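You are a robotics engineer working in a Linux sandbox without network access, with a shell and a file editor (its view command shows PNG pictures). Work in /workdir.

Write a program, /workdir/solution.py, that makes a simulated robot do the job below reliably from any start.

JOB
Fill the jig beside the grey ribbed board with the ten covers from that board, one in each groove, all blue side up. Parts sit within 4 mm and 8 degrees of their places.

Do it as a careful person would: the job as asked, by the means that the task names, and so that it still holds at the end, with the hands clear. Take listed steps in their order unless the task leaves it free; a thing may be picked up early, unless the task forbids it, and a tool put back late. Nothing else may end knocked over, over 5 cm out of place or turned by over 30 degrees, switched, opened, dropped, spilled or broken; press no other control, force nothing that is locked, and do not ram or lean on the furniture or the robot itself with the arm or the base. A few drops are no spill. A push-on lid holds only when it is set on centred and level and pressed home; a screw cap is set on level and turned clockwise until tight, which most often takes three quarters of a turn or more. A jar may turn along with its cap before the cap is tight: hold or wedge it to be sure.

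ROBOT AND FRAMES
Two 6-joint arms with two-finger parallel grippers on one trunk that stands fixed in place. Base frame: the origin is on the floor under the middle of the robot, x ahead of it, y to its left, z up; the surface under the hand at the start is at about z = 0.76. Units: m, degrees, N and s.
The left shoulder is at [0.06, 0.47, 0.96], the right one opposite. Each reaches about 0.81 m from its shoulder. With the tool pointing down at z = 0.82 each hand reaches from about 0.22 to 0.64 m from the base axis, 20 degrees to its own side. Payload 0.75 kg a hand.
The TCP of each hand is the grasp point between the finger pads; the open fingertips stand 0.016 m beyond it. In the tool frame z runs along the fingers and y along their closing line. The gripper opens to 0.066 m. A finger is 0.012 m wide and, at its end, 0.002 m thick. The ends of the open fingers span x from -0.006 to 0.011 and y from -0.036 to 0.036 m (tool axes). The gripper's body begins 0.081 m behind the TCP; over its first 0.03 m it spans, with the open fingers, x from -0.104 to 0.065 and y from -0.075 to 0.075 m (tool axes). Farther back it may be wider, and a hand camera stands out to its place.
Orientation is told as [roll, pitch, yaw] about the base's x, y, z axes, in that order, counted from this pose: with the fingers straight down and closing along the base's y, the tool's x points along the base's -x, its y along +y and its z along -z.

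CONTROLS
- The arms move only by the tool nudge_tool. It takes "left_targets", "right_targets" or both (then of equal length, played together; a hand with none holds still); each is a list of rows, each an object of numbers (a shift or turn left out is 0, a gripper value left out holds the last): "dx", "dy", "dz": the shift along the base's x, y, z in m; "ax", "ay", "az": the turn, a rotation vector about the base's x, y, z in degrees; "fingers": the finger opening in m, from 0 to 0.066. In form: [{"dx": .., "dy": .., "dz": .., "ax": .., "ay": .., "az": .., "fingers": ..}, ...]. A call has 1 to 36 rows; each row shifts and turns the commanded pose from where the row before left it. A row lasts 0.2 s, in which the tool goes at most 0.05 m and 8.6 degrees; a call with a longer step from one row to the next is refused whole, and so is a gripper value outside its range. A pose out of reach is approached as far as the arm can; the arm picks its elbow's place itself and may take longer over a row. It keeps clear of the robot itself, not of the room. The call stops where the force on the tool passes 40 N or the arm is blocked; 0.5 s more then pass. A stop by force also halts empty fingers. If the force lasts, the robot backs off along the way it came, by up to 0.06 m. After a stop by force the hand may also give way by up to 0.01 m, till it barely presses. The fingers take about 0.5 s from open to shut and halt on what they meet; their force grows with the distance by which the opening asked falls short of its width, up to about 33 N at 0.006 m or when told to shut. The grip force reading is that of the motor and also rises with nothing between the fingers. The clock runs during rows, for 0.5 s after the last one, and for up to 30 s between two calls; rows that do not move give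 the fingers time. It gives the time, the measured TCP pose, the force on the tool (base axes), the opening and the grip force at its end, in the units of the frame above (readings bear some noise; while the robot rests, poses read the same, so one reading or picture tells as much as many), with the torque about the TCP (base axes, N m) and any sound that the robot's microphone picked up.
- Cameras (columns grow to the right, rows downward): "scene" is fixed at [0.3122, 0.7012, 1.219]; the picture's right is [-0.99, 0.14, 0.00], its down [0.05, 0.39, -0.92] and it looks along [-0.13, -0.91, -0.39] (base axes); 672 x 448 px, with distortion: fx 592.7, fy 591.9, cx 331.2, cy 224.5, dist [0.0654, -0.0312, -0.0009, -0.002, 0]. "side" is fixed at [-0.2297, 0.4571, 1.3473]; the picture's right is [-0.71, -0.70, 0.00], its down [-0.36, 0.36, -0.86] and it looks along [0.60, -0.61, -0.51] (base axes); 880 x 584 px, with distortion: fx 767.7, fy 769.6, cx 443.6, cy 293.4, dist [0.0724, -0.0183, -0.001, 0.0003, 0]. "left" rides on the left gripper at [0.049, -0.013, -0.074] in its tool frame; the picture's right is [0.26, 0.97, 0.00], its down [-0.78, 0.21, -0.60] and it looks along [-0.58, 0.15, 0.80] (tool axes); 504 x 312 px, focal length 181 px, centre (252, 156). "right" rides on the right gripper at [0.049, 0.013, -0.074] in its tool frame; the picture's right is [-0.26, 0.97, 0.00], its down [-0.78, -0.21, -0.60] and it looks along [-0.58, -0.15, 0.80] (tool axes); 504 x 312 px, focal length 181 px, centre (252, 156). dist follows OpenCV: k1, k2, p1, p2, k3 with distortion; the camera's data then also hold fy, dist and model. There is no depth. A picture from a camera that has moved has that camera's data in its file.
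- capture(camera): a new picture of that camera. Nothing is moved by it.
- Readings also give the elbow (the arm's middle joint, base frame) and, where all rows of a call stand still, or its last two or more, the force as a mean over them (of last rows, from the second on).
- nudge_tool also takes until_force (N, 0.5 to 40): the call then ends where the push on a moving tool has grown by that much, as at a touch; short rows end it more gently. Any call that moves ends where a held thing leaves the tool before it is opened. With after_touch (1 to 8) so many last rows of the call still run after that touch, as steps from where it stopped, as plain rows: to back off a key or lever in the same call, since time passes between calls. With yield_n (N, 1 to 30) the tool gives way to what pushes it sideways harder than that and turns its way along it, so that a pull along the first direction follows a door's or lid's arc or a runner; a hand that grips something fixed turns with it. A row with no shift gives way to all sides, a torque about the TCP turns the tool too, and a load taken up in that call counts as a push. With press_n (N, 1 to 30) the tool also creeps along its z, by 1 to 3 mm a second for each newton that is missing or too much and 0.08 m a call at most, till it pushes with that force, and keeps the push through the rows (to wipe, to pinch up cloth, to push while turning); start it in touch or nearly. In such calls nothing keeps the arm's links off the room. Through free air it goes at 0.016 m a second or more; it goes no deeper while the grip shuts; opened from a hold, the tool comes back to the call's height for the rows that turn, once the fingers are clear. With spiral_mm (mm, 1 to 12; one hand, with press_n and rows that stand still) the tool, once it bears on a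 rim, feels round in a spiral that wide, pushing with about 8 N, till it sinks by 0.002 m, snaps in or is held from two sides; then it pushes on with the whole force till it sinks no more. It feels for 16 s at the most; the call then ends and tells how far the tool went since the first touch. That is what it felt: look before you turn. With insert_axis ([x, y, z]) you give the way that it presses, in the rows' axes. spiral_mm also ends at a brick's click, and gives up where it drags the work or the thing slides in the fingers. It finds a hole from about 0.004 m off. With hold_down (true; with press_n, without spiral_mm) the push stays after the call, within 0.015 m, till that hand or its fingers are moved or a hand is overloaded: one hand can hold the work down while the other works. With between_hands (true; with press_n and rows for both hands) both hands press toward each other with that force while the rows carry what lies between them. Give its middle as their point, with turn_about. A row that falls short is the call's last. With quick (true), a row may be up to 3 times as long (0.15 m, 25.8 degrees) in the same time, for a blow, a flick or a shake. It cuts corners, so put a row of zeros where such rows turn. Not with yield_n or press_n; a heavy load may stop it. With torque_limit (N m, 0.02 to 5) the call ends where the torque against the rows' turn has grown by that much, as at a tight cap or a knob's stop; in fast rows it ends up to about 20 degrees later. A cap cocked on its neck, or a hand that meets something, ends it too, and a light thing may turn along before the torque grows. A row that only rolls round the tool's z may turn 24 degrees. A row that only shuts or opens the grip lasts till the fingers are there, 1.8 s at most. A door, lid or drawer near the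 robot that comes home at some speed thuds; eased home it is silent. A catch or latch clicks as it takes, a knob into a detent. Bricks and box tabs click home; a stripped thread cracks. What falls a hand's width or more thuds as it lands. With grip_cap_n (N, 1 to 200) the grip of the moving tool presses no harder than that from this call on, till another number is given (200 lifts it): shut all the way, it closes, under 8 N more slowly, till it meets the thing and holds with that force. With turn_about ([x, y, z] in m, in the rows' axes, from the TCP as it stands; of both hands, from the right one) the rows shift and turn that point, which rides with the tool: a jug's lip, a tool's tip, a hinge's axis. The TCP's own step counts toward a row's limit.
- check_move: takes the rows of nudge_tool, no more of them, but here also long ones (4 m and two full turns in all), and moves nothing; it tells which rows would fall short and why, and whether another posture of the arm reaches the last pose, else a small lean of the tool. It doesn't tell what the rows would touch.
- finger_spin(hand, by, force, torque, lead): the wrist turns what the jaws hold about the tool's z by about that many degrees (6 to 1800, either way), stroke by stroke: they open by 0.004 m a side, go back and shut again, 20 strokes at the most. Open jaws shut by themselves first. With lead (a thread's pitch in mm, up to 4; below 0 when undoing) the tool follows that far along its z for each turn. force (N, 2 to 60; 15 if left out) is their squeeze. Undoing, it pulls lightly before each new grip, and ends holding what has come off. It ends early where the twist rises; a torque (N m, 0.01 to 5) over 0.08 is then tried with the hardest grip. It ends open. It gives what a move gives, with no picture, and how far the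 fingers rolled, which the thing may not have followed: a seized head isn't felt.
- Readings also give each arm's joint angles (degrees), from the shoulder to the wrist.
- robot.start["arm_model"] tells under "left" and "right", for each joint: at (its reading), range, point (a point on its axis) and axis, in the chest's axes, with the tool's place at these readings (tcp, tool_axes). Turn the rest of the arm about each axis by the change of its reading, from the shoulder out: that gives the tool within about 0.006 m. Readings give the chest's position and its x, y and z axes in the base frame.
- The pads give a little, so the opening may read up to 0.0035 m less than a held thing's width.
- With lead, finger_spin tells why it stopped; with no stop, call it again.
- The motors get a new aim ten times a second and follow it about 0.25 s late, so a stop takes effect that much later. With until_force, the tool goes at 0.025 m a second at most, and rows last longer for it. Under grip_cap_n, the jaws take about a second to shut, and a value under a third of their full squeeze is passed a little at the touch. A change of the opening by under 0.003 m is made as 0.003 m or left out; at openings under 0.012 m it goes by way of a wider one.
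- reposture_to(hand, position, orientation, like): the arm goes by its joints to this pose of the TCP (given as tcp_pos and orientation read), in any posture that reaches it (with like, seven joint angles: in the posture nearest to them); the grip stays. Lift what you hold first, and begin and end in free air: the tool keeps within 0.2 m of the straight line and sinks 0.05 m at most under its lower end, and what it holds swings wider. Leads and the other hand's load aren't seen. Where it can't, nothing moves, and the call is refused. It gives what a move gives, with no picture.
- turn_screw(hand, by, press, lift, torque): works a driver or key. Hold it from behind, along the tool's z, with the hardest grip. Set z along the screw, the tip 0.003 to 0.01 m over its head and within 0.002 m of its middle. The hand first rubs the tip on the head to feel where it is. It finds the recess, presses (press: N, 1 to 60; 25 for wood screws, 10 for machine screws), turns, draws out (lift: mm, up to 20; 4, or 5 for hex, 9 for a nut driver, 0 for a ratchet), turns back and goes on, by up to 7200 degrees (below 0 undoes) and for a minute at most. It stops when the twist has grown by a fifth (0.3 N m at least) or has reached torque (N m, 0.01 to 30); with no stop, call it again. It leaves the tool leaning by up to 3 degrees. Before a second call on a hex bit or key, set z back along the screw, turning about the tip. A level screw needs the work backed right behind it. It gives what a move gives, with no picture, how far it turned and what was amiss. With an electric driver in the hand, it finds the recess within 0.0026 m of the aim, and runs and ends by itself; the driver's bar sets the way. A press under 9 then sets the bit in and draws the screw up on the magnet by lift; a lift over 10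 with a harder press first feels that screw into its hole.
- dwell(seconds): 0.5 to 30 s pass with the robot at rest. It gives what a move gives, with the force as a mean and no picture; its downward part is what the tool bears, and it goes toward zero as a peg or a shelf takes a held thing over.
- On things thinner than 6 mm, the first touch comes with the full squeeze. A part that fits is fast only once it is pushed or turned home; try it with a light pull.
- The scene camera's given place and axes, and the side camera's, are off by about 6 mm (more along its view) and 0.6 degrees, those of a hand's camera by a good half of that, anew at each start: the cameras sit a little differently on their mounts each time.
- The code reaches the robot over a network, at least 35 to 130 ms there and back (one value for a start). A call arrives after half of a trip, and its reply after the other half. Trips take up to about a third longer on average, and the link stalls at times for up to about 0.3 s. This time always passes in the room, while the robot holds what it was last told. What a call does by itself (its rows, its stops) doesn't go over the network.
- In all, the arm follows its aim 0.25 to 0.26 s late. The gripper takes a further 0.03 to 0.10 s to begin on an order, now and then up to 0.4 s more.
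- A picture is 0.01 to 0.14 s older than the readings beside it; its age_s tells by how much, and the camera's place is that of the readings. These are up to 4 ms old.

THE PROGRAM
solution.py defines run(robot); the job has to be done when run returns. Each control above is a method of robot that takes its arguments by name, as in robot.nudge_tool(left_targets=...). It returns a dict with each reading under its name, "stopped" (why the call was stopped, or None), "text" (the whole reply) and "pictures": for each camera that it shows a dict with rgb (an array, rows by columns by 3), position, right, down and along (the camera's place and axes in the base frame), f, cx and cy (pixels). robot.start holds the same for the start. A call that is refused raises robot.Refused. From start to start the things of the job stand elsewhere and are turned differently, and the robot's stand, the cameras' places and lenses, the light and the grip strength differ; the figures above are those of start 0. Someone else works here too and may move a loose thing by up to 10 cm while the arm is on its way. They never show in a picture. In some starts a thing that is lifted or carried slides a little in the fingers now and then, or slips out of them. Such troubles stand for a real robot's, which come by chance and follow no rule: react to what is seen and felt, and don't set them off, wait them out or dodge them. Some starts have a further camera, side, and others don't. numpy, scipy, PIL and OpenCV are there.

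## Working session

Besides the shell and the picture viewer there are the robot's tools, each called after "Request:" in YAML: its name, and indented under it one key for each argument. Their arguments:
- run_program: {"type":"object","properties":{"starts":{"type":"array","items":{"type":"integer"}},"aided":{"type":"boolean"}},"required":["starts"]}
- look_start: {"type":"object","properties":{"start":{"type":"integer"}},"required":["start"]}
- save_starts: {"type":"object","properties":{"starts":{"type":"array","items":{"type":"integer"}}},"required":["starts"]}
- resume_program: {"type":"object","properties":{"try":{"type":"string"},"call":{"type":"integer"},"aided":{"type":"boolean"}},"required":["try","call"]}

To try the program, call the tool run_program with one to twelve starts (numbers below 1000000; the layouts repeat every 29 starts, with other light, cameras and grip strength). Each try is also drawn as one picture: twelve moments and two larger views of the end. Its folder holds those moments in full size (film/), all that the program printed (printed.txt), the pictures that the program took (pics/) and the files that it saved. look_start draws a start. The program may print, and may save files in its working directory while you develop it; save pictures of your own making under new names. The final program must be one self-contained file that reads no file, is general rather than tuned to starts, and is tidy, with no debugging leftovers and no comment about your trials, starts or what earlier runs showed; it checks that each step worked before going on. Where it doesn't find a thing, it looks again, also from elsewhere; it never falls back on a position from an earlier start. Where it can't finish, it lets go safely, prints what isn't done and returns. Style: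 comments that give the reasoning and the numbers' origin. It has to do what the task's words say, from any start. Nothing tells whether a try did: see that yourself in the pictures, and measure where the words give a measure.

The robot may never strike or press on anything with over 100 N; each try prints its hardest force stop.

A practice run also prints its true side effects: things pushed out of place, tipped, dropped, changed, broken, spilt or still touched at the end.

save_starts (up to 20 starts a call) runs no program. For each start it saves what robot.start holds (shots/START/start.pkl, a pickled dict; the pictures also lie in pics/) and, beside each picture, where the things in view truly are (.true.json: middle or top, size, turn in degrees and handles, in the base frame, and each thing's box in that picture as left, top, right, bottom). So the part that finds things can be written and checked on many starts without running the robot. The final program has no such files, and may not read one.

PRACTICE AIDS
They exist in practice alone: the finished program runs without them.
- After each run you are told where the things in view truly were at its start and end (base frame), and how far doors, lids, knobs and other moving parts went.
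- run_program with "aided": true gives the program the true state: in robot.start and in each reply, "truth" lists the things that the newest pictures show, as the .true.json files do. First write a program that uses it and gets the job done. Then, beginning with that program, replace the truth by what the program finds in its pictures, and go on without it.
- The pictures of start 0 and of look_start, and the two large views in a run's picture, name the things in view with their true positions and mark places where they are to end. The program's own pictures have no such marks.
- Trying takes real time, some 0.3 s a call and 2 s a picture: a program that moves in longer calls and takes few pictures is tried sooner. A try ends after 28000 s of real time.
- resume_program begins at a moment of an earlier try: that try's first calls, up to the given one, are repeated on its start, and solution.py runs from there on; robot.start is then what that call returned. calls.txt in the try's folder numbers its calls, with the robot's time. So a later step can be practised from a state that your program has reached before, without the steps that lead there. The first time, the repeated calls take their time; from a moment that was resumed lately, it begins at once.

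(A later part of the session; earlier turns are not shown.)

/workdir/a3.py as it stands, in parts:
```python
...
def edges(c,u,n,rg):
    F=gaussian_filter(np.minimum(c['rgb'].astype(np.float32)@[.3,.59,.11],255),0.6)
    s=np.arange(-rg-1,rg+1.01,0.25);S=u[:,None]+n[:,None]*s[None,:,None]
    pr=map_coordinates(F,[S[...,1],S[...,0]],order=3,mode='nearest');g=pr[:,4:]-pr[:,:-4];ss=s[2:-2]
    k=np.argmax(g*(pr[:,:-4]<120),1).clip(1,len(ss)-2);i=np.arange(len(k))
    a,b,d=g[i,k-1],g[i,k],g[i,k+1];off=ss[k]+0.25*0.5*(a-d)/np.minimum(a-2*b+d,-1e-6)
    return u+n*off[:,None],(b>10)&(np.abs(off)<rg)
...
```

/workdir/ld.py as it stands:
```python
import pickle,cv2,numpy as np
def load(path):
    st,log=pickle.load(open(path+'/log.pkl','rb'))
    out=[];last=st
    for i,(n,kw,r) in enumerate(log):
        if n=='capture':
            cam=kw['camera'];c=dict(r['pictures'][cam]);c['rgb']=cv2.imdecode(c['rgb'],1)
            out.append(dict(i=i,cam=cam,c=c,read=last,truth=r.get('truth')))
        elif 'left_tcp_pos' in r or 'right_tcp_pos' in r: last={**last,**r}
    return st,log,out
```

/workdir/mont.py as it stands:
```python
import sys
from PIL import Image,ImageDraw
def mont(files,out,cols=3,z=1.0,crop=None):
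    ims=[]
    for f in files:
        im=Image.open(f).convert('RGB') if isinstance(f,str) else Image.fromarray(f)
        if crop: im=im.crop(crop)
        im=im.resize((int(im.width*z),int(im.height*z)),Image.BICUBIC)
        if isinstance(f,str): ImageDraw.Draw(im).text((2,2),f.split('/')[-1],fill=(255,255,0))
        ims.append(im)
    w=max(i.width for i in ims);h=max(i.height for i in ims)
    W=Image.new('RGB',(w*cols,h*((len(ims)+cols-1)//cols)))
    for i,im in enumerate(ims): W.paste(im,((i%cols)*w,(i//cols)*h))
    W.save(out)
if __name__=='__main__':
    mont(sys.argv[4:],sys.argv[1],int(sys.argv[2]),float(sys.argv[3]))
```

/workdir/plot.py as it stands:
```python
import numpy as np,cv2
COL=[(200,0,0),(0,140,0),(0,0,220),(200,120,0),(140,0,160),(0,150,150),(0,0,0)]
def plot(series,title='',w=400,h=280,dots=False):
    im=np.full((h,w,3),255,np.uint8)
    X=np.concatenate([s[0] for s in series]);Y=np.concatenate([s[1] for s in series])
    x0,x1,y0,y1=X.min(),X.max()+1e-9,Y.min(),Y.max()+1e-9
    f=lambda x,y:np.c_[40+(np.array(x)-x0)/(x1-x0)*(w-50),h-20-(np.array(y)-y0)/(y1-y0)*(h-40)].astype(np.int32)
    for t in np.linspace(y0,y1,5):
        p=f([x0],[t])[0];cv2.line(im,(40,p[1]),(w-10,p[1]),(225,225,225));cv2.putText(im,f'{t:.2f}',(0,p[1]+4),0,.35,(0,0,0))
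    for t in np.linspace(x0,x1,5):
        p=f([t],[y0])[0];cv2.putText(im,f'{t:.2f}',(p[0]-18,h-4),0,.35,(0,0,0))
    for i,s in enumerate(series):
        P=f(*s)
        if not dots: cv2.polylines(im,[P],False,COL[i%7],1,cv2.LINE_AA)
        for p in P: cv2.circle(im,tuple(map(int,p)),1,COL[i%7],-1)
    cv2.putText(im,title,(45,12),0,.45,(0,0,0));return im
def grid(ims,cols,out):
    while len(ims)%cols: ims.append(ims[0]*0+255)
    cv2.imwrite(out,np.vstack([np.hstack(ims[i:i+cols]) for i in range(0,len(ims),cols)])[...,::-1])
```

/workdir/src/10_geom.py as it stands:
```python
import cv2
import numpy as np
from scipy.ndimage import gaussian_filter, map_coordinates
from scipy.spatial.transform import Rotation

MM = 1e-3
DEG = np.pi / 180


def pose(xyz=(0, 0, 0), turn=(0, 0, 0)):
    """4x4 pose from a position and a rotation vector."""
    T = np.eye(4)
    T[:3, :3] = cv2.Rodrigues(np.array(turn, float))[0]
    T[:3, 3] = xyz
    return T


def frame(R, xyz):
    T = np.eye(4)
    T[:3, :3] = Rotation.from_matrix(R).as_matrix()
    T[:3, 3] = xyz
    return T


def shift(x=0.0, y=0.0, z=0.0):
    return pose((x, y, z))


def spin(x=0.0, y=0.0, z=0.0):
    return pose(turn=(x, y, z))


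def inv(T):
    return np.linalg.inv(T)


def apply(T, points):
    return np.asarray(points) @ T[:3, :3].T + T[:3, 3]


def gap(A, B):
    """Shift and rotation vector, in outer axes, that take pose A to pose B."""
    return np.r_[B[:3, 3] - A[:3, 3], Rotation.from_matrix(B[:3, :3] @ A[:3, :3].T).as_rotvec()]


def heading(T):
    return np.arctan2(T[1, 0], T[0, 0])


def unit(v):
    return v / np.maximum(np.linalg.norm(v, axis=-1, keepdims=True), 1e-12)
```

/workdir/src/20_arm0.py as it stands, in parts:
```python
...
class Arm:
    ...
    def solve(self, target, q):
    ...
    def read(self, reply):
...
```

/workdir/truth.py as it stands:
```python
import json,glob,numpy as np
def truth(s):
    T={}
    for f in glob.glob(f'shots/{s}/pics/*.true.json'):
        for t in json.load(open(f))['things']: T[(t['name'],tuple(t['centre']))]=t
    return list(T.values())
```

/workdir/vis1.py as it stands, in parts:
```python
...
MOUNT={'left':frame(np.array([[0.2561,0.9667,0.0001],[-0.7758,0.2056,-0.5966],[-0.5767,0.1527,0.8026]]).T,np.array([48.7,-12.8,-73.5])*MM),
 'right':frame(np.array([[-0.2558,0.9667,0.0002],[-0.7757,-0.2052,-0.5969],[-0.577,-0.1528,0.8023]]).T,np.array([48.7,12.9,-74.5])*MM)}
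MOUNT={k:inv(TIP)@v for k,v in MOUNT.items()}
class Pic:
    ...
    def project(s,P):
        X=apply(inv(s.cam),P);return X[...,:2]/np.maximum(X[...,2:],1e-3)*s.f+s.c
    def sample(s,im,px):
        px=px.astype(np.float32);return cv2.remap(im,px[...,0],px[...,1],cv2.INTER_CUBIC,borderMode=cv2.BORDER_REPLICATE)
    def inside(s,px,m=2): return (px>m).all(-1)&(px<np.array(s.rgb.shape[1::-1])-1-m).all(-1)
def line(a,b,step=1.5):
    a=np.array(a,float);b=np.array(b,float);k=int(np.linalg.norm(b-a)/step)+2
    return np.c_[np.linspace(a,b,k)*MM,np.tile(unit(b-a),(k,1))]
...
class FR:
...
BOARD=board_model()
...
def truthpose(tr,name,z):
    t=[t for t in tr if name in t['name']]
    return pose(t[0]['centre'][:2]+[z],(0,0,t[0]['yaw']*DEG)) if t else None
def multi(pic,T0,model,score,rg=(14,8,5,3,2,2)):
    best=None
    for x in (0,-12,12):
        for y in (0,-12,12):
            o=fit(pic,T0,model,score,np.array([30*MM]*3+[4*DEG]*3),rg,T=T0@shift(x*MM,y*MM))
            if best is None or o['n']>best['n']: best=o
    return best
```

Request:
save_starts:
  starts: [40,41,42,43,44,45,46,47,48,49,50,51,52,53,54,55,56,57,58,59]

```text
shots/40: start.pkl, pics/000_scene.true.json, pics/000_right.true.json, pics/000_left.true.json, pics/000_side.true.json
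shots/41: start.pkl, pics/000_scene.true.json, pics/000_right.true.json, pics/000_left.true.json, pics/000_side.true.json
shots/42: start.pkl, pics/000_scene.true.json, pics/000_right.true.json, pics/000_left.true.json, pics/000_side.true.json
shots/43: start.pkl, pics/000_scene.true.json, pics/000_right.true.json, pics/000_left.true.json, pics/000_side.true.json
shots/44: start.pkl, pics/000_scene.true.json, pics/000_right.true.json, pics/000_left.true.json, pics/000_side.true.json
shots/45: start.pkl, pics/000_scene.true.json, pics/000_right.true.json, pics/000_left.true.json, pics/000_side.true.json
shots/46: start.pkl, pics/000_scene.true.json, pics/000_right.true.json, pics/000_left.true.json, pics/000_side.true.json
shots/47: start.pkl, pics/000_scene.true.json, pics/000_right.true.json, pics/000_left.true.json, pics/000_side.true.json
shots/48: start.pkl, pics/000_scene.true.json, pics/000_right.true.json, pics/000_left.true.json, pics/000_side.true.json
shots/49: start.pkl, pics/000_scene.true.json, pics/000_right.true.json, pics/000_left.true.json, pics/000_side.true.json
shots/50: start.pkl, pics/000_scene.true.json, pics/000_right.true.json, pics/000_left.true.json, pics/000_side.true.json
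shots/51: start.pkl, pics/000_scene.true.json, pics/000_right.true.json, pics/000_left.true.json, pics/000_side.true.json
shots/52: start.pkl, pics/000_scene.true.json, pics/000_right.true.json, pics/000_left.true.json, pics/000_side.true.json
shots/53: start.pkl, pics/000_scene.true.json, pics/000_right.true.json, pics/000_left.true.json, pics/000_side.true.json
shots/54: start.pkl, pics/000_scene.true.json, pics/000_right.true.json, pics/000_left.true.json, pics/000_side.true.json
shots/55: start.pkl, pics/000_scene.true.json, pics/000_right.true.json, pics/000_left.true.json, pics/000_side.true.json
shots/56: start.pkl, pics/000_scene.true.json, pics/000_right.true.json, pics/000_left.true.json, pics/000_side.true.json
shots/57: start.pkl, pics/000_scene.true.json, pics/000_right.true.json, pics/000_left.true.json, pics/000_side.true.json
shots/58: start.pkl, pics/000_scene.true.json, pics/000_right.true.json, pics/000_left.true.json, pics/000_side.true.json
shots/59: start.pkl, pics/000_scene.true.json, pics/000_right.true.json, pics/000_left.true.json, pics/000_side.true.json
```

```bash
cd /workdir && python3 -c "
from ld import *
for s in (0,3,15,24,27,30):
    st,log,P=load(f'runs/009_start{s}')
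    seen={}
    for p in P:
        for t in p['truth']:
            if 'cover' in t['name']: continue
            seen.setdefault(t['name'],set()).add(tuple(t['centre'])+(t['yaw'],))
    print(s,{k:v for k,v in seen.items() if len(v)>1}, len({tuple(t['centre']) for p in P for t in p['truth'] if t['name']=='moulded cover'}))
print(seen)
"
python3 -c "
import pickle
from mont import mont
ims=[]
for s in range(0,24):
    d=pickle.load(open(f'shots/{s}/start.pkl','rb'))
    ims+=[d['pictures']['left']['rgb'][0:150,120:400],d['pictures']['right']['rgb'][0:150,170:450]]
mont(ims,'v/m.png',6,1.1)
"
```

```text
Traceback (most recent call last):
  File "<string>", line 9, in <module>
    seen.setdefault(t['name'],set()).add(tuple(t['centre'])+(t['yaw'],))
                                                             ~^^^^^^^
KeyError: 'yaw'
```

View /workdir/v/m.png

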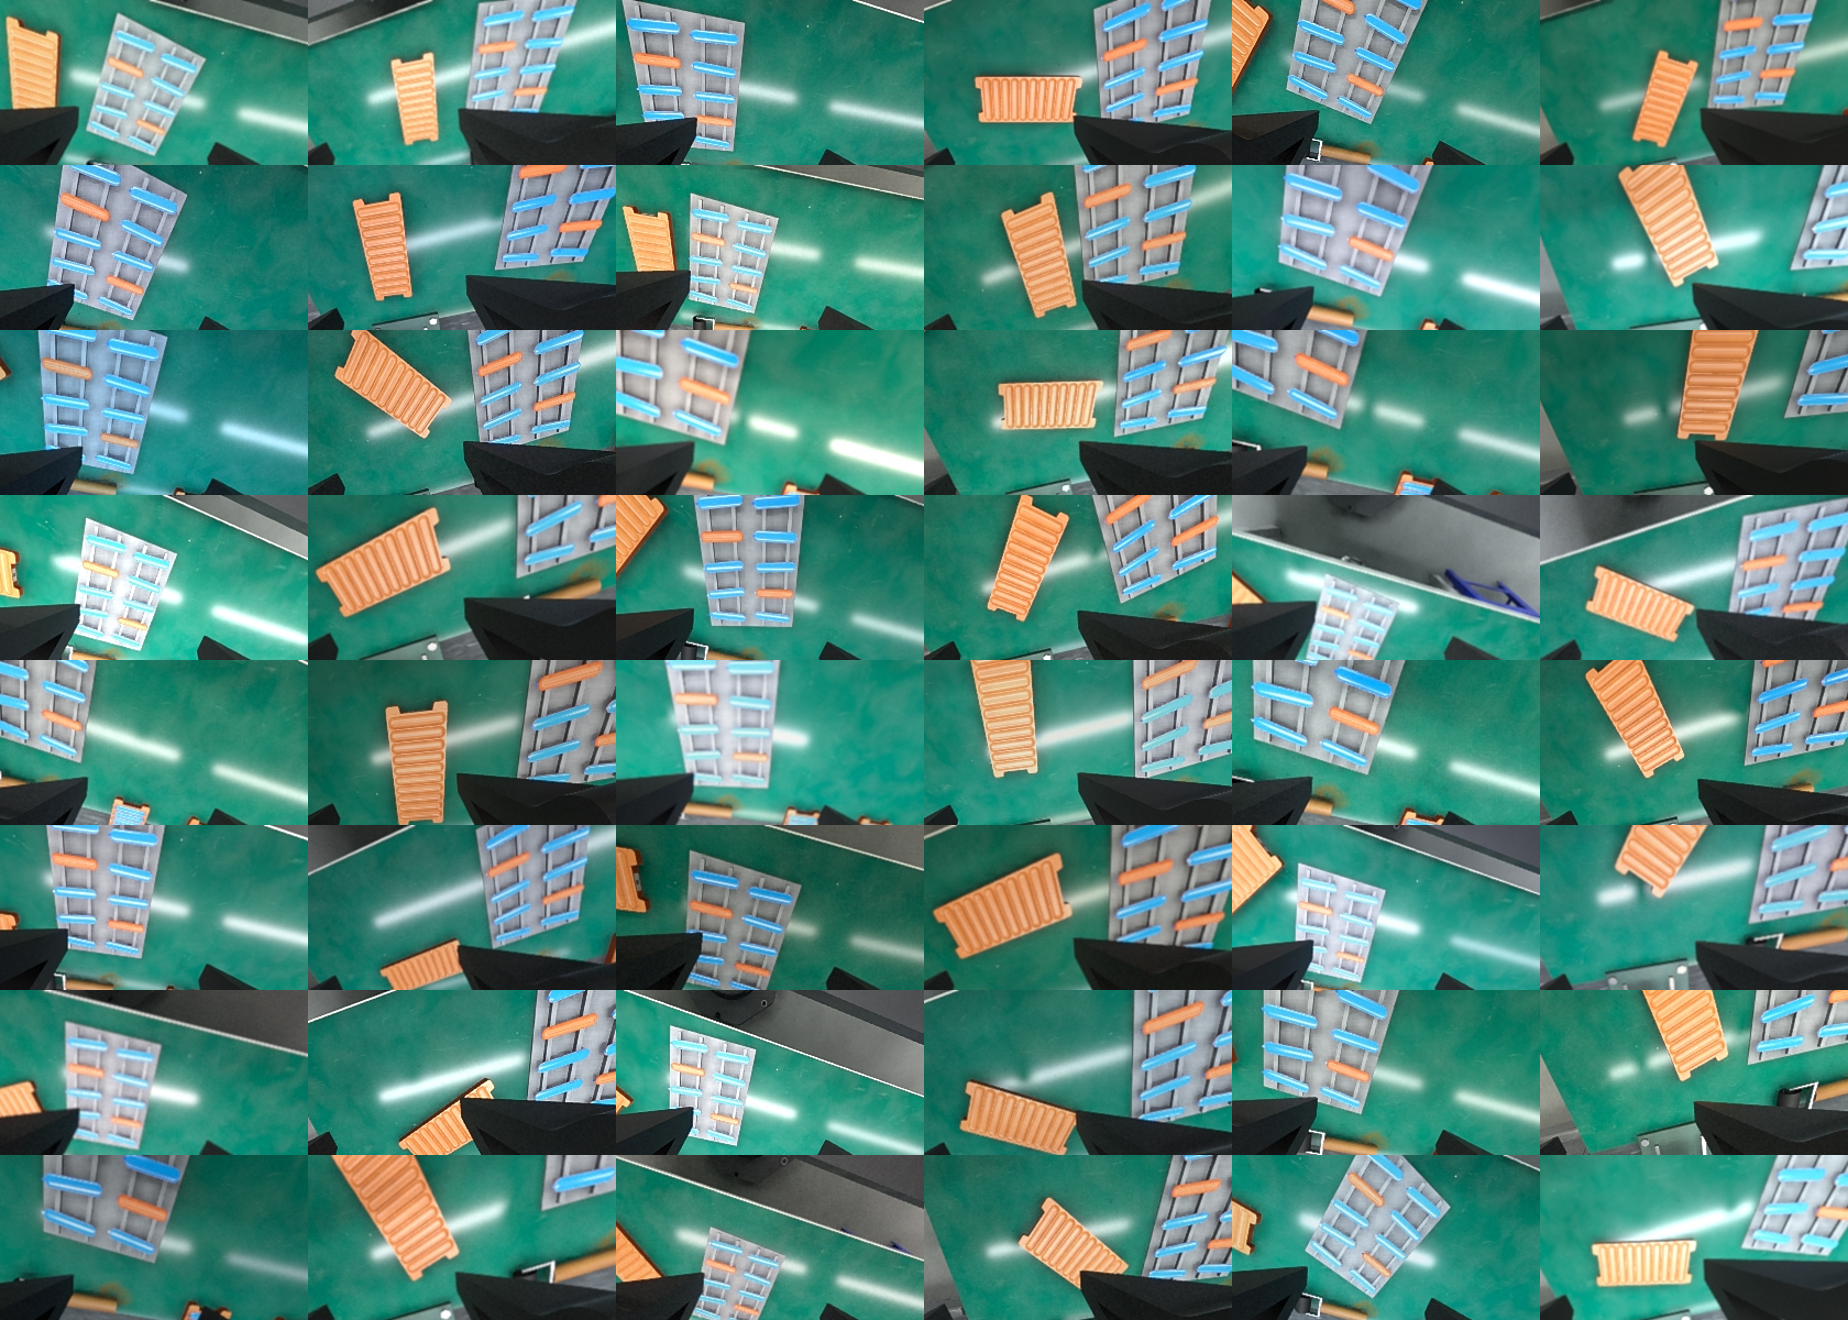

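```bash
cd /workdir && cat > b3.py <<'E'
from vis1 import *
from truth import truth
import pickle
from plot import *
def wb(rgb):
    c=cv2.blur(rgb.astype(np.float32),(3,3)).reshape(-1,3);c=c[(c.min(1)>50)&(c.max(1)<245)]
    t=np.log(c)-np.log(c).mean(1,keepdims=True);m=np.zeros(3)
    for r in (0.35,0.2,0.1,0.1): m=np.median(t[np.abs(t-m).max(1)<r],0)
    return np.exp(-m)
S={k:[] for k in 'board table blue orange jig'.split()};ims=[]
for s in range(60):
    st=pickle.load(open(f'shots/{s}/start.pkl','rb'));tr=truth(s)
    B=truthpose(tr,'ribbed',.771);J=truthpose(tr,'number eight',.776)
    for side in ('left','right'):
        arm=Arm(FR(st),side);shot=st['pictures'][side];g=wb(shot['rgb']);shot=dict(shot,rgb=shot['rgb']*g)
        pic=Pic(shot,arm.tip@MOUNT[side]);o=multi(pic,B,BOARD,sc_board)
        if o['n']<100: continue
        C=o['T']@inv(B)
        def col(P):
            u=pic.project(P);u=u[pic.inside(u)]
            if len(u)<3: return None
            c=pic.sample(pic.soft,u[None])[0];c=c[c.max(1)>70]
            return np.median(c,0) if len(c)>2 else None
        b=col(apply(o['T'],np.c_[np.zeros(20),np.linspace(-.09,.09,20),np.zeros(20)-.008]))
        if b is None: continue
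        S['board'].append(b)
        S['table'].append(col(apply(o['T'],np.array([[x,y,-.011] for x in (-.09,.09) for y in np.linspace(-.1,.1,20)]))))
        for t in tr:
            if t['name']=='moulded cover':
                c=col(apply(C@pose(t['centre'],(0,0,t['yaw']*DEG)),np.c_[np.linspace(-.02,.02,9),np.zeros(9),np.zeros(9)+.002]))
                if c is not None: S['orange' if c[0]>c[2] else 'blue'].append(c)
        if side=='right':
            c=col(apply(C@J,np.c_[np.zeros(20),np.linspace(-.05,.05,20),np.zeros(20)]))
            if c is not None:S['jig'].append(c)
        if np.abs(g-1).max()>.07: print(s,side,g,b)
S={k:np.array([x for x in v if x is not None]) for k,v in S.items()}
grid([plot([((v[:,0]-v[:,1])/v.max(1),(v[:,2]-v[:,1])/v.max(1)) for v in S.values()],'x=(R-G)/max y=(B-G)/max',800,700,True),plot([((v[:,0]-v[:,2])/v.max(1),v.max(1)) for v in S.values()],'x=(R-B)/max, y=max',800,700,True)],2,'v/m.png')
E
python3 b3.py
```

```text
0 left [1.08 0.97 0.96] [206.76 196.9  197.59]
3 left [1.07 1.   0.93] [189.98 185.31 186.54]
6 left [1.29 0.96 0.82] [192.29 178.21 177.87]
10 left [1.09 0.98 0.94] [187.37 175.34 175.42]
13 left [1.08 0.99 0.94] [230.77 214.92 212.35]
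15 left [1.11 0.99 0.91] [202.5  181.6  178.18]
17 left [1.06 1.   0.93] [229.46 221.74 218.23]
23 left [1.12 0.97 0.92] [206.14 192.29 191.66]
24 left [1.07 1.   0.94] [217.76 209.16 208.97]
29 left [1.09 0.98 0.94] [194.89 185.11 185.52]
31 left [1.11 0.98 0.92] [183.07 174.13 174.85]
32 left [1.08 0.99 0.94] [201.43 190.27 192.11]
42 left [1.19 0.98 0.86] [238.56 199.86 177.06]
44 left [1.1  0.98 0.93] [204.64 192.73 192.5 ]
50 left [1.11 0.98 0.91] [215.65 208.32 208.81]
53 left [1.08 1.   0.93] [192.1  183.27 183.13]
55 left [1.12 0.98 0.91] [187.43 182.75 183.81]
55 right [1.1  0.98 0.93] [174.09 172.36 178.95]
59 left [1.08 1.   0.93] [176.68 168.28 167.3 ]
```

View /workdir/v/m.png

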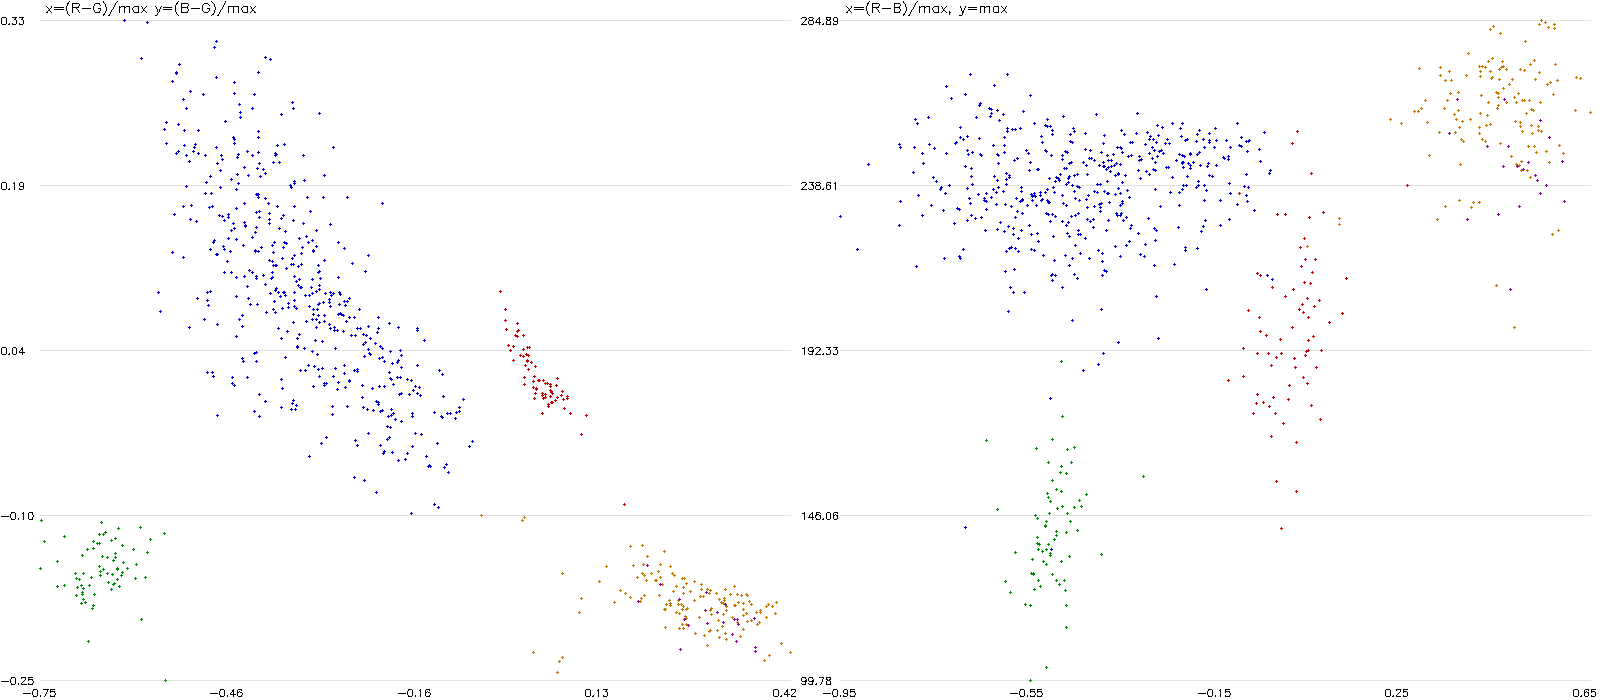

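```bash
cd /workdir && python3 -c "
from truth import *
for t in sorted(truth(24),key=lambda t:t['name']):
    if t['name']!='moulded cover': print(t['name'],t['centre'],t.get('size'),t.get('yaw'),t.get('foot_top_z'))
for s in range(29):
    T=truth(s)+truth(s+29);g=lambda n:sorted({tuple(t['centre'][:2])+(t.get('yaw'),) for t in T if n in t['name']})
    print(s,'B',g('ribbed'),'J',g('number eight'),'lever',g('press lever'),'roller',g('hand roller'))
" | cut -c1-200
```

```text
grooved jig number eight [0.417, -0.123, 0.768] [0.072, 0.168, 0.016] -83.0 [0.76, 0.776]
hand roller [0.51, 0.063, 0.772] [0.135, 0.046, 0.024] -90.0 [0.76, 0.785]
press lever [0.609, -0.22, 1.078] None None None
press ram [0.62, -0.18, 0.875] None None None
ribbed board [0.34, 0.094, 0.765] [0.15, 0.2, 0.011] -75.0 [0.76, 0.771]
roller wheel [0.51, 0.0, 0.775] None None None
0 B [(0.338, 0.073, -101.0)] J [(0.349, -0.108, 84.0)] lever [(0.609, -0.22, None)] roller [(0.51, 0.063, -90.0)]
1 B [(0.408, -0.016, -87.0)] J [(0.404, -0.209, 165.0)] lever [(0.659, -0.27, None)] roller [(0.56, 0.012, -90.0)]
2 B [(0.329, 0.056, -99.0)] J [(0.38, -0.122, 61.0)] lever [(0.609, -0.22, None)] roller [(0.51, 0.062, -90.0)]
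3 B [(0.355, 0.095, -98.0)] J [(0.369, -0.178, 84.0)] lever [(0.609, -0.22, None)] roller [(0.51, 0.062, -90.0)]
4 B [(0.358, 0.059, -95.0)] J [(0.37, -0.08, -90.0)] lever [(0.609, -0.22, None)] roller [(0.51, 0.063, -90.0)]
5 B [(0.356, 0.098, -95.0)] J [(0.35, -0.16, 110.0)] lever [(0.609, -0.22, None)] roller [(0.51, 0.062, -90.0), (0.51, 0.063, -90.0)]
6 B [(0.371, 0.079, -89.0)] J [(0.315, -0.113, -51.0)] lever [(0.609, -0.22, None)] roller [(0.51, 0.062, -90.0), (0.51, 0.063, -90.0)]
7 B [(0.344, 0.065, -92.0)] J [(0.352, -0.125, -14.0)] lever [(0.609, -0.22, None)] roller [(0.51, 0.062, -90.0), (0.51, 0.063, -90.0)]
8 B [(0.334, 0.026, -97.0)] J [(0.345, -0.155, 75.0)] lever [(0.609, -0.27, None)] roller [(0.51, 0.012, -90.0)]
9 B [(0.363, 0.052, -91.0)] J [(0.382, -0.2, -176.0)] lever [(0.609, -0.27, None)] roller [(0.51, 0.012, -90.0)]
10 B [(0.335, 0.082, -75.0)] J [(0.341, -0.124, -127.0)] lever [(0.609, -0.22, None)] roller [(0.51, 0.062, -90.0)]
11 B [(0.429, 0.104, -97.0)] J [(0.404, -0.123, -37.0)] lever [(0.709, -0.22, None)] roller [(0.61, 0.063, -90.0)]
12 B [(0.383, 0.198, -92.0)] J [(0.408, -0.017, -99.0)] lever [(0.659, -0.12, None)] roller [(0.56, 0.163, -90.0)]
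13 B [(0.356, 0.108, -83.0)] J [(0.32, -0.14, -96.0)] lever [(0.609, -0.22, None)] roller [(0.51, 0.063, -90.0)]
14 B [(0.341, 0.101, -93.0)] J [(0.318, -0.134, 106.0)] lever [(0.609, -0.22, None)] roller [(0.51, 0.063, -90.0)]
15 B [(0.383, 0.044, -87.0)] J [(0.482, -0.171, -175.0)] lever [(0.659, -0.27, None)] roller [(0.56, 0.012, -90.0)]
16 B [(0.398, 0.112, -93.0)] J [(0.351, -0.101, -175.0)] lever [(0.659, -0.17, None)] roller [(0.56, 0.112, -90.0), (0.56, 0.113, -90.0)]
17 B [(0.368, 0.065, -90.0)] J [(0.315, -0.113, -132.0)] lever [(0.609, -0.22, None)] roller [(0.51, 0.063, -90.0)]
18 B [(0.384, 0.115, -90.0)] J [(0.448, -0.081, 24.0)] lever [(0.659, -0.17, None)] roller [(0.56, 0.113, -90.0)]
19 B [(0.374, 0.123, -87.0)] J [(0.414, -0.109, -32.0)] lever [(0.659, -0.17, None)] roller [(0.56, 0.112, -90.0), (0.56, 0.113, -90.0)]
20 B [(0.342, -0.031, -93.0)] J [(0.341, -0.199, -76.0)] lever [(0.609, -0.27, None)] roller [(0.51, 0.012, -90.0)]
21 B [(0.328, 0.106, -94.0)] J [(0.364, -0.137, -76.0)] lever [(0.609, -0.22, None)] roller [(0.51, 0.062, -90.0)]
22 B [(0.413, 0.091, -94.0)] J [(0.427, -0.105, 135.0)] lever [(0.659, -0.17, None)] roller [(0.56, 0.112, -90.0)]
23 B [(0.344, 0.096, -111.0)] J [(0.391, -0.173, -14.0)] lever [(0.609, -0.22, None)] roller [(0.51, 0.062, -90.0), (0.51, 0.063, -90.0)]
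24 B [(0.34, 0.094, -75.0)] J [(0.417, -0.123, -83.0)] lever [(0.609, -0.22, None)] roller [(0.51, 0.063, -90.0)]
25 B [(0.34, 0.099, -78.0)] J [(0.4, -0.105, -103.0)] lever [(0.609, -0.22, None)] roller []
26 B [(0.352, 0.091, -98.0)] J [(0.334, -0.105, -35.0)] lever [(0.609, -0.17, None)] roller [(0.51, 0.112, -90.0)]
27 B [(0.371, 0.089, -88.0)] J [(0.442, -0.091, -81.0)] lever [(0.659, -0.22, None)] roller [(0.56, 0.062, -90.0)]
28 B [(0.385, 0.115, -99.0)] J [(0.409, -0.12, -147.0)] lever [(0.659, -0.17, None)] roller [(0.56, 0.112, -90.0)]
```

```bash
cd /workdir && cat > src/30_vision.py <<'E'


# ---------------------------------------------------------------------------
# Shapes. Sizes were measured on the parts; each frame lies on the part's top,
# with x along the covers, the grooves or the board's rows.
# ---------------------------------------------------------------------------

TABLE = 0.76
BOARD_TOP = TABLE + 11 * MM
JIG_TOP = TABLE + 16 * MM
BOARD_HALF = np.array([75, 100]) * MM
JIG_HALF = np.array([36, 84]) * MM
COVER_HALF = np.array([29.4, 6.3]) * MM   # without the small nub at one end
COVER_THICK = 5 * MM                      # widest at the rim, which is on the blue side
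ROWS = np.array([-38, 38]) * MM           # midway between the board's two pairs of ribs
SLOTS = np.arange(-2, 3) * 39 * MM
GROOVES = (np.arange(10) - 4.5) * 14.8 * MM
SEAT = 2 * MM                             # a seated cover stands this far proud of the jig


def edge(a, b, step):
    """Rows of point and direction along a straight edge, given in mm."""
    a, b = np.array(a, float), np.array(b, float)
    count = int(np.linalg.norm(b - a) / step) + 2
    return np.c_[np.linspace(a, b, count) * MM, np.tile(unit(b - a), (count, 1))]


def outline(half, levels=((0, 0),)):
    """A counter-clockwise outline from one half of it, at levels of (height, inset) in mm.

    With several levels it stands for the silhouette of a solid."""
    rows = np.vstack(half)
    rows = np.vstack([rows, rows * [-1, -1, 1, -1, -1, 1]])
    inward = np.cross([0, 0, 1], rows[:, 3:])
    points = [rows[:, :3] + (inset * inward + [0, 0, z]) * MM for z, inset in levels]
    return np.stack(points, 1), rows[:, 3:]


def half_cover():
    length, radius = COVER_HALF / MM
    a = np.radians([-70, -55, -40, -28, 28, 40, 55, 70])   # the nub may hide the very end
    arc = np.c_[(length - radius + radius * np.cos(a)) * MM, radius * np.sin(a) * MM, 0 * a,
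                -np.sin(a), np.cos(a), 0 * a]
    return [edge((radius - length, -radius, 0), (length - radius, -radius, 0), 2.5), arc]


HALF_JIG = [edge((36, -79, 0), (36, 79, 0), 2.5), edge((31, 84, 0), (24, 84, 0), 1.5),
            edge((17, 76, 0), (-17, 76, 0), 2), edge((-24, 84, 0), (-31, 84, 0), 1.5)]
JIG_FACE = outline(HALF_JIG)
JIG_SOLID = outline(HALF_JIG, [(0, 0), (-16, 0)])
# The board's thin base plate, leaving out where the four ribs end.
BOARD_PLATE = outline([edge((75, -97, 0), (75, 97, 0), 3)]
                      + [edge((a, 100, 0), (b, 100, 0), 2.5)
                         for a, b in ((73, 64), (50, 26), (12, -12), (-26, -50), (-64, -73))],
                      [(-8, 0), (-11, 0)])
BLUE_FACE = outline(half_cover())
ORANGE_HULL = outline(half_cover(), [(0, 0), (1.5, 0), (3, 1), (4.3, 2.8)])


def finger_edges(width):
    """The sharp edges of both fingertips that a hand's own camera sees, in the tip frame."""
    rows = []
    for side in (1, -1):
        y = side * (width / MM / 2 + 0.1)
        near, far = np.array([5.2, y, 0]), np.array([-4.3, y, 0])
        back = near + [0, 1.9 * side, 0]
        outer, inner = np.array([0.21, 0.42 * side, -1]), np.array([-0.35, 0.09 * side, -1])
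        for ends in ((back + 20 * outer, back + 2 * outer), (0.8 * near + 0.2 * far, 0.2 * near + 0.8 * far),
                     (far + 2 * inner, far + 20 * inner)):
            rows.append(edge(*ends[::side], 1.3))
    rows = np.vstack(rows)
    return rows[:, None, :3], rows[:, 3:]


def finger_corners(width, side):
    """Corners of a wedge that holds the last 60 mm of one finger, in the tip frame."""
    y = width / MM / 2
    return np.array([[x, side * (y + out), -h] for h in (0, 60)
                     for x in (5.2 + 0.21 * h, -4.3 - 0.35 * h) for out in (0, 2 + 0.45 * h)]) * MM


# ---------------------------------------------------------------------------
# Seeing
# ---------------------------------------------------------------------------

def white_balance(rgb):
    """Gains that make the commonest near-grey of a picture (walls, board, floor) grey.

    None is below 1, so that what is burnt out stays white."""
    colours = cv2.blur(rgb.astype(np.float32), (3, 3)).reshape(-1, 3)
    logs = np.log(colours[(colours.min(1) > 50) & (colours.max(1) < 245)])
    tints, tint = logs - logs.mean(1, keepdims=True), np.zeros(3)
    for radius in (0.35, 0.2, 0.1, 0.1):
        close = tints[np.abs(tints - tint).max(1) < radius]
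        if len(close) > 100:
            tint = np.median(close, 0)
    return np.exp(tint.max() - tint)


class Picture:
    """A hand camera's picture, with the camera's pose and a class for each pixel."""

    def __init__(self, shot, tip, mount, gain, width):
        rgb = np.minimum(shot["rgb"] * gain, 255).astype(np.float32)
        self.rgb = cv2.GaussianBlur(rgb, (0, 0), 0.6)
        self.focal, self.centre = shot["f"], np.array([shot["cx"], shot["cy"]]) - 0.5
        self.tip, self.mount = tip, mount

        fingers = np.zeros(rgb.shape[:2], np.uint8)
        for side in (1, -1):
            corners = self.project(apply(tip, finger_corners(width, side)))
            cv2.fillConvexPoly(fingers, cv2.convexHull(np.round(corners).astype(np.int32)), 1)
        self.clear = 1 - cv2.dilate(fingers, np.ones((5, 5), np.uint8)).astype(np.float32)

        # Colour differences over brightness hardly change with the exposure. Glare moves the
        # green mat toward white along blueness = -0.23 cyan; a blue face lies above that line.
        red, green, blue = np.moveaxis(self.rgb, -1, 0)
        top = self.rgb.max(-1)
        cyan, blueness = (green - red) / (top + 10), (blue - green) / (top + 10)
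        mat = (cyan > 0.3) & (blueness < -0.05)
        level = np.median(green[mat]) if mat.sum() > 500 else 130.0
        is_blue = (cyan > 0.06) & (((blueness > 0.05) & (cyan > 0.15) & (blue > 0.6 * level))
                                   | ((blueness > -0.16 * cyan) & (blue > min(1.3 * level, 225))))
        is_orange = (red - blue > 0.12 * top + 10) & (cyan < 0.02)
        dark = (top < 0.7 * level) & (np.ptp(self.rgb, axis=-1) < 0.22 * level)
        known = self.clear * ~dark
        self.classes = np.dstack([known, known * (mat & ~is_blue), known * is_blue, known * is_orange])
        self.lit = self.clear * cv2.erode((~dark).astype(np.uint8), np.ones((3, 3), np.uint8))

    @property
    def camera(self):
        return self.tip @ self.mount

    def project(self, points):
        X = apply(inv(self.camera), points)
        return X[..., :2] / np.maximum(X[..., 2:], MM) * self.focal + self.centre

    @staticmethod
    def sample(image, pixels, how=cv2.INTER_LINEAR):
        pixels = pixels.astype(np.float32)
        return cv2.remap(image, pixels[..., 0], pixels[..., 1], how)

    def from_above(self, T, half, step):
        """The classes (known, mat, blue, orange) on a grid in T's plane, and the grid."""
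        x, y = np.meshgrid(*[np.arange(-round(h / step), round(h / step) + 1) * step for h in half])
        grid = apply(T, np.dstack([x, y, 0 * x]))
        return np.moveaxis(self.sample(self.classes, self.project(grid)), -1, 0), grid

    def shares(self, T, half):
        """How much of a rectangle is seen, and how much of that is mat, blue and orange."""
        seen, *rest = self.from_above(T, half, min(half) / 4)[0].mean((1, 2))
        return (seen, *(share / max(seen, 1e-3) for share in rest))

    def along_ray(self, T, z):
        """T, slid along the line of sight to height z."""
        ray = T[:3, 3] - self.camera[:3, 3]
        return shift(*(ray * (z - T[2, 3]) / ray[2])) @ T

    def fit(self, expected, shape, kind, spread, reaches, start=None, pivot=(0, 0, 0)):
        """Move a pose until the shape's outline lies on the picture's edges.

        spread: how far (x, y, z, roll, pitch, yaw about the pivot) it may be from expected.
        reaches: how many pixels to search across the outline, round by round.
        Returns the pose, the number of outline points that fit, and the number in view."""
        weights, accept, over_dark = EDGES[kind]
        home = expected @ shift(*pivot)
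        T = (expected if start is None else start) @ shift(*pivot)
        levels, directions = shape[0] - pivot, shape[1]
        index = np.arange(len(levels))
        mask = np.ones_like(self.clear) if kind == "finger" else self.clear if over_dark else self.lit
        stiffness = 1 / np.r_[spread, 0.25] ** 2
        swell = 0.0   # blur and overexposure move all edges outward by the same part of a pixel
        for reach in reaches:
            pixels = self.project(apply(T, levels))
            along = unit(self.project(apply(T, levels[:, 0] + 1e-4 * directions)) - pixels[:, 0])
            normals = np.c_[-along[:, 1], along[:, 0]]
            outermost = np.einsum("nkd,nd->nk", pixels, normals).argmax(1)
            points, pixels = levels[index, outermost], pixels[index, outermost]

            steps = np.arange(-reach - 2, reach + 2.1, 0.5)
            across = pixels[:, None] + normals[:, None] * steps[:, None]
            colours, free = self.sample(self.rgb, across, cv2.INTER_CUBIC), self.sample(mask, across) > 0.99
            drop = (colours[:, 3:-5] - colours[:, 5:-3]) @ weights
            free = free[:, :-8] & free[:, 8:]
            allowed = free & accept(colours[:, 1:-7], colours[:, 7:-1])
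            steps = steps[4:-4]
            best = np.argmax(drop * allowed * (1 - 0.4 * (steps / reach) ** 2), 1)
            peak = best.clip(1, len(steps) - 2)
            before, at, after = (drop[index, peak + k] for k in (-1, 0, 1))
            offset = steps[peak] + (0.25 * (before - after) / np.minimum(before - 2 * at + after, -1e-6)).clip(-0.5, 0.5)
            found = (best == peak) & allowed[index, peak] & (at > 7)
            points, normals, targets = points[found], normals[found], (pixels + normals * offset[:, None])[found]

            scale = max(0.12 * reach, 0.3)
            for _ in range(4):
                C = inv(self.camera) @ T
                X = apply(C, points)
                depth = np.maximum(X[:, 2:], MM)
                miss = np.sum((X[:, :2] / depth * self.focal + self.centre - targets) * normals, 1) + swell
                slope = np.c_[normals, -np.sum(normals * X[:, :2] / depth, 1)] * self.focal / depth @ C[:3, :3]
                J = np.c_[slope, np.cross(points, slope), np.ones(len(miss))]
                weight = 0.25 / (scale ** 2 + miss ** 2)   # Cauchy; neighbours err alike, hence 0.25
                away = np.r_[gap(np.eye(4), inv(home) @ T), swell]
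                step = -np.linalg.solve(J.T @ (J * weight[:, None]) + np.diag(stiffness),
                                        J.T @ (weight * miss) + stiffness * away)
                T, swell = T @ pose(step[:3], step[3:6]), swell + step[6]
        self.debug = dict(u=pixels, tgt=targets, r=miss, grow=swell, sd=np.sqrt(np.diag(np.linalg.inv(J.T @ (J * weight[:, None]) + np.diag(stiffness)))))  # DEV
        return T @ inv(shift(*pivot)), int((np.abs(miss) < 0.7).sum()), int(free[:, len(steps) // 2].sum())


def greenness(c):
    return (c[..., 1] - c[..., 0]) / (c[..., 1] + 10)


# For each kind of edge: the mix of red, green and blue that drops across it, a test of the
# colours just inside and outside, and whether it still counts against a dark background.
EDGES = {
    "finger": ([-0.3, -0.6, -0.1], lambda a, b: a.mean(-1) < 120, True),
    "board": ([1, 0, 0], lambda a, b: (greenness(a) < 0.25) & (greenness(b) > 0.3) & (a[..., 0] < 1.3 * a[..., 2]), False),
    "jig solid": ([1, -1, 0], lambda a, b: (greenness(a) < 0.1) & (greenness(b) > -0.05), False),
    "jig face": ([1, 0, 0], lambda a, b: a[..., 0] > a[..., 2], False),
    "blue": ([-0.5, 0, 1], lambda a, b: (a[..., 2] > a[..., 0]) & (a[..., 2] > 0.88 * a[..., 1]), True),
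    "orange": ([0.7, 0, -0.7], lambda a, b: a[..., 0] > 1.15 * a[..., 2], True),
}


def calibrate_mount(shot, mount, gain, width):
    """The camera's pose in the tip frame, from the fingertips in its own picture.

    The mounts are off by up to 10 mm but turned by only about 0.3 degrees."""
    picture = Picture(shot, np.eye(4), mount, gain, width)
    spread = [4 * MM, 4 * MM, 5 * MM] + [0.25 * DEG] * 3
    fits = [picture.fit(np.eye(4), finger_edges(width), "finger", spread, (8, 5, 3, 2, 2), shift(x * MM, y * MM))
            for x in (-4, 0, 4) for y in (-3, 0, 3)]
    T, fitting, in_view = max(fits, key=lambda fit: fit[1])
    return inv(T) @ mount, fitting / max(in_view, 1)


def matches(evidence, grid, half, border, angles, least, count, pull=0.0):
    """Level poses where a rectangle holds the evidence and a border round it doesn't, best first."""
    step = np.linalg.norm(grid[0, 1] - grid[0, 0])
    radius = int(np.linalg.norm(half + border) / step) + 1
    x, y = np.meshgrid(*[np.arange(-radius, radius + 1) * step] * 2)
    scores = []
    for angle in angles:
        u, v = np.abs(x * np.cos(angle) + y * np.sin(angle)), np.abs(y * np.cos(angle) - x * np.sin(angle))
        beyond = np.maximum(u - half[0], v - half[1])
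        inside = np.clip(0.5 - beyond / step, 0, 1)
        around = np.clip(0.5 - (beyond - border) / step, 0, 1) - inside
        kernel = inside / inside.sum() - around / around.sum()
        scores.append(cv2.filter2D(evidence.astype(np.float32), -1, kernel, borderType=cv2.BORDER_CONSTANT))
    score, turn = np.max(scores, 0), np.argmax(scores, 0)
    score -= pull * np.linalg.norm(grid - grid.mean((0, 1)), axis=-1)
    found = []
    while len(found) < count and score.max() > least:
        at = np.unravel_index(score.argmax(), score.shape)
        T = pose(grid[at], (0, 0, angles[turn[at]]))
        found.append(T)
        score[(np.abs(apply(inv(T), grid)[..., :2]) < 1.5 * half).all(-1)] = -np.inf
    return found
E
cat > vis2.py <<'E'
for _f in ('10_geom','20_arm0','30_vision'): exec(open(f'src/{_f}.py').read())
from ld import load
from mont import mont
np.set_printoptions(precision=2,suppress=True,linewidth=200)
from vis1 import MOUNT,FR,truthpose
def draw(pic,os,z=3):
    im=cv2.resize(pic.rgb.astype(np.uint8),None,fx=z,fy=z,interpolation=cv2.INTER_CUBIC)
    for o in os:
        for p in o['u']: cv2.circle(im,tuple(((p+.5)*z).clip(-1e4,1e4).astype(int).tolist()),1,(255,0,255),-1)
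        for p,r in zip(o['tgt'],o['r']): cv2.circle(im,tuple(((p+.5)*z).astype(int).tolist()),1,(255,255,0) if abs(r)<.7 else (255,0,0),-1)
    return im
def cls(p): 
    c=p.classes;return (c[...,:1]*128+c[...,1:2]*[-128,30,-128]+c[...,2:3]*[-128,-60,127]+c[...,3:]*[127,0,-128]).astype(np.uint8)
E
python3 -c "
from vis2 import *
import pickle
ims=[]
def add(st,p,side):
    g=white_balance(st['pictures'][side]['rgb']);M,q=calibrate_mount(st['pictures'][side],MOUNT[side],g,.066)
    pic=Picture(p['c'],np.eye(4),M,g,p['read'][side+'_width']);ims.extend([pic.rgb.astype(np.uint8),cls(pic)])
for s,i in ((27,2),(27,7),(27,8),(27,12),(30,1),(0,9)):
    st,log,P=load(f'runs/009_start{s}');add(st,P[i],P[i]['cam'])
for s in (6,9,13,42):
    st=pickle.load(open(f'shots/{s}/start.pkl','rb'));add(st,dict(c=st['pictures']['left'],read=st),'left')
mont(ims,'v/m.png',4,.9)
"
```

```text
(no output)
```

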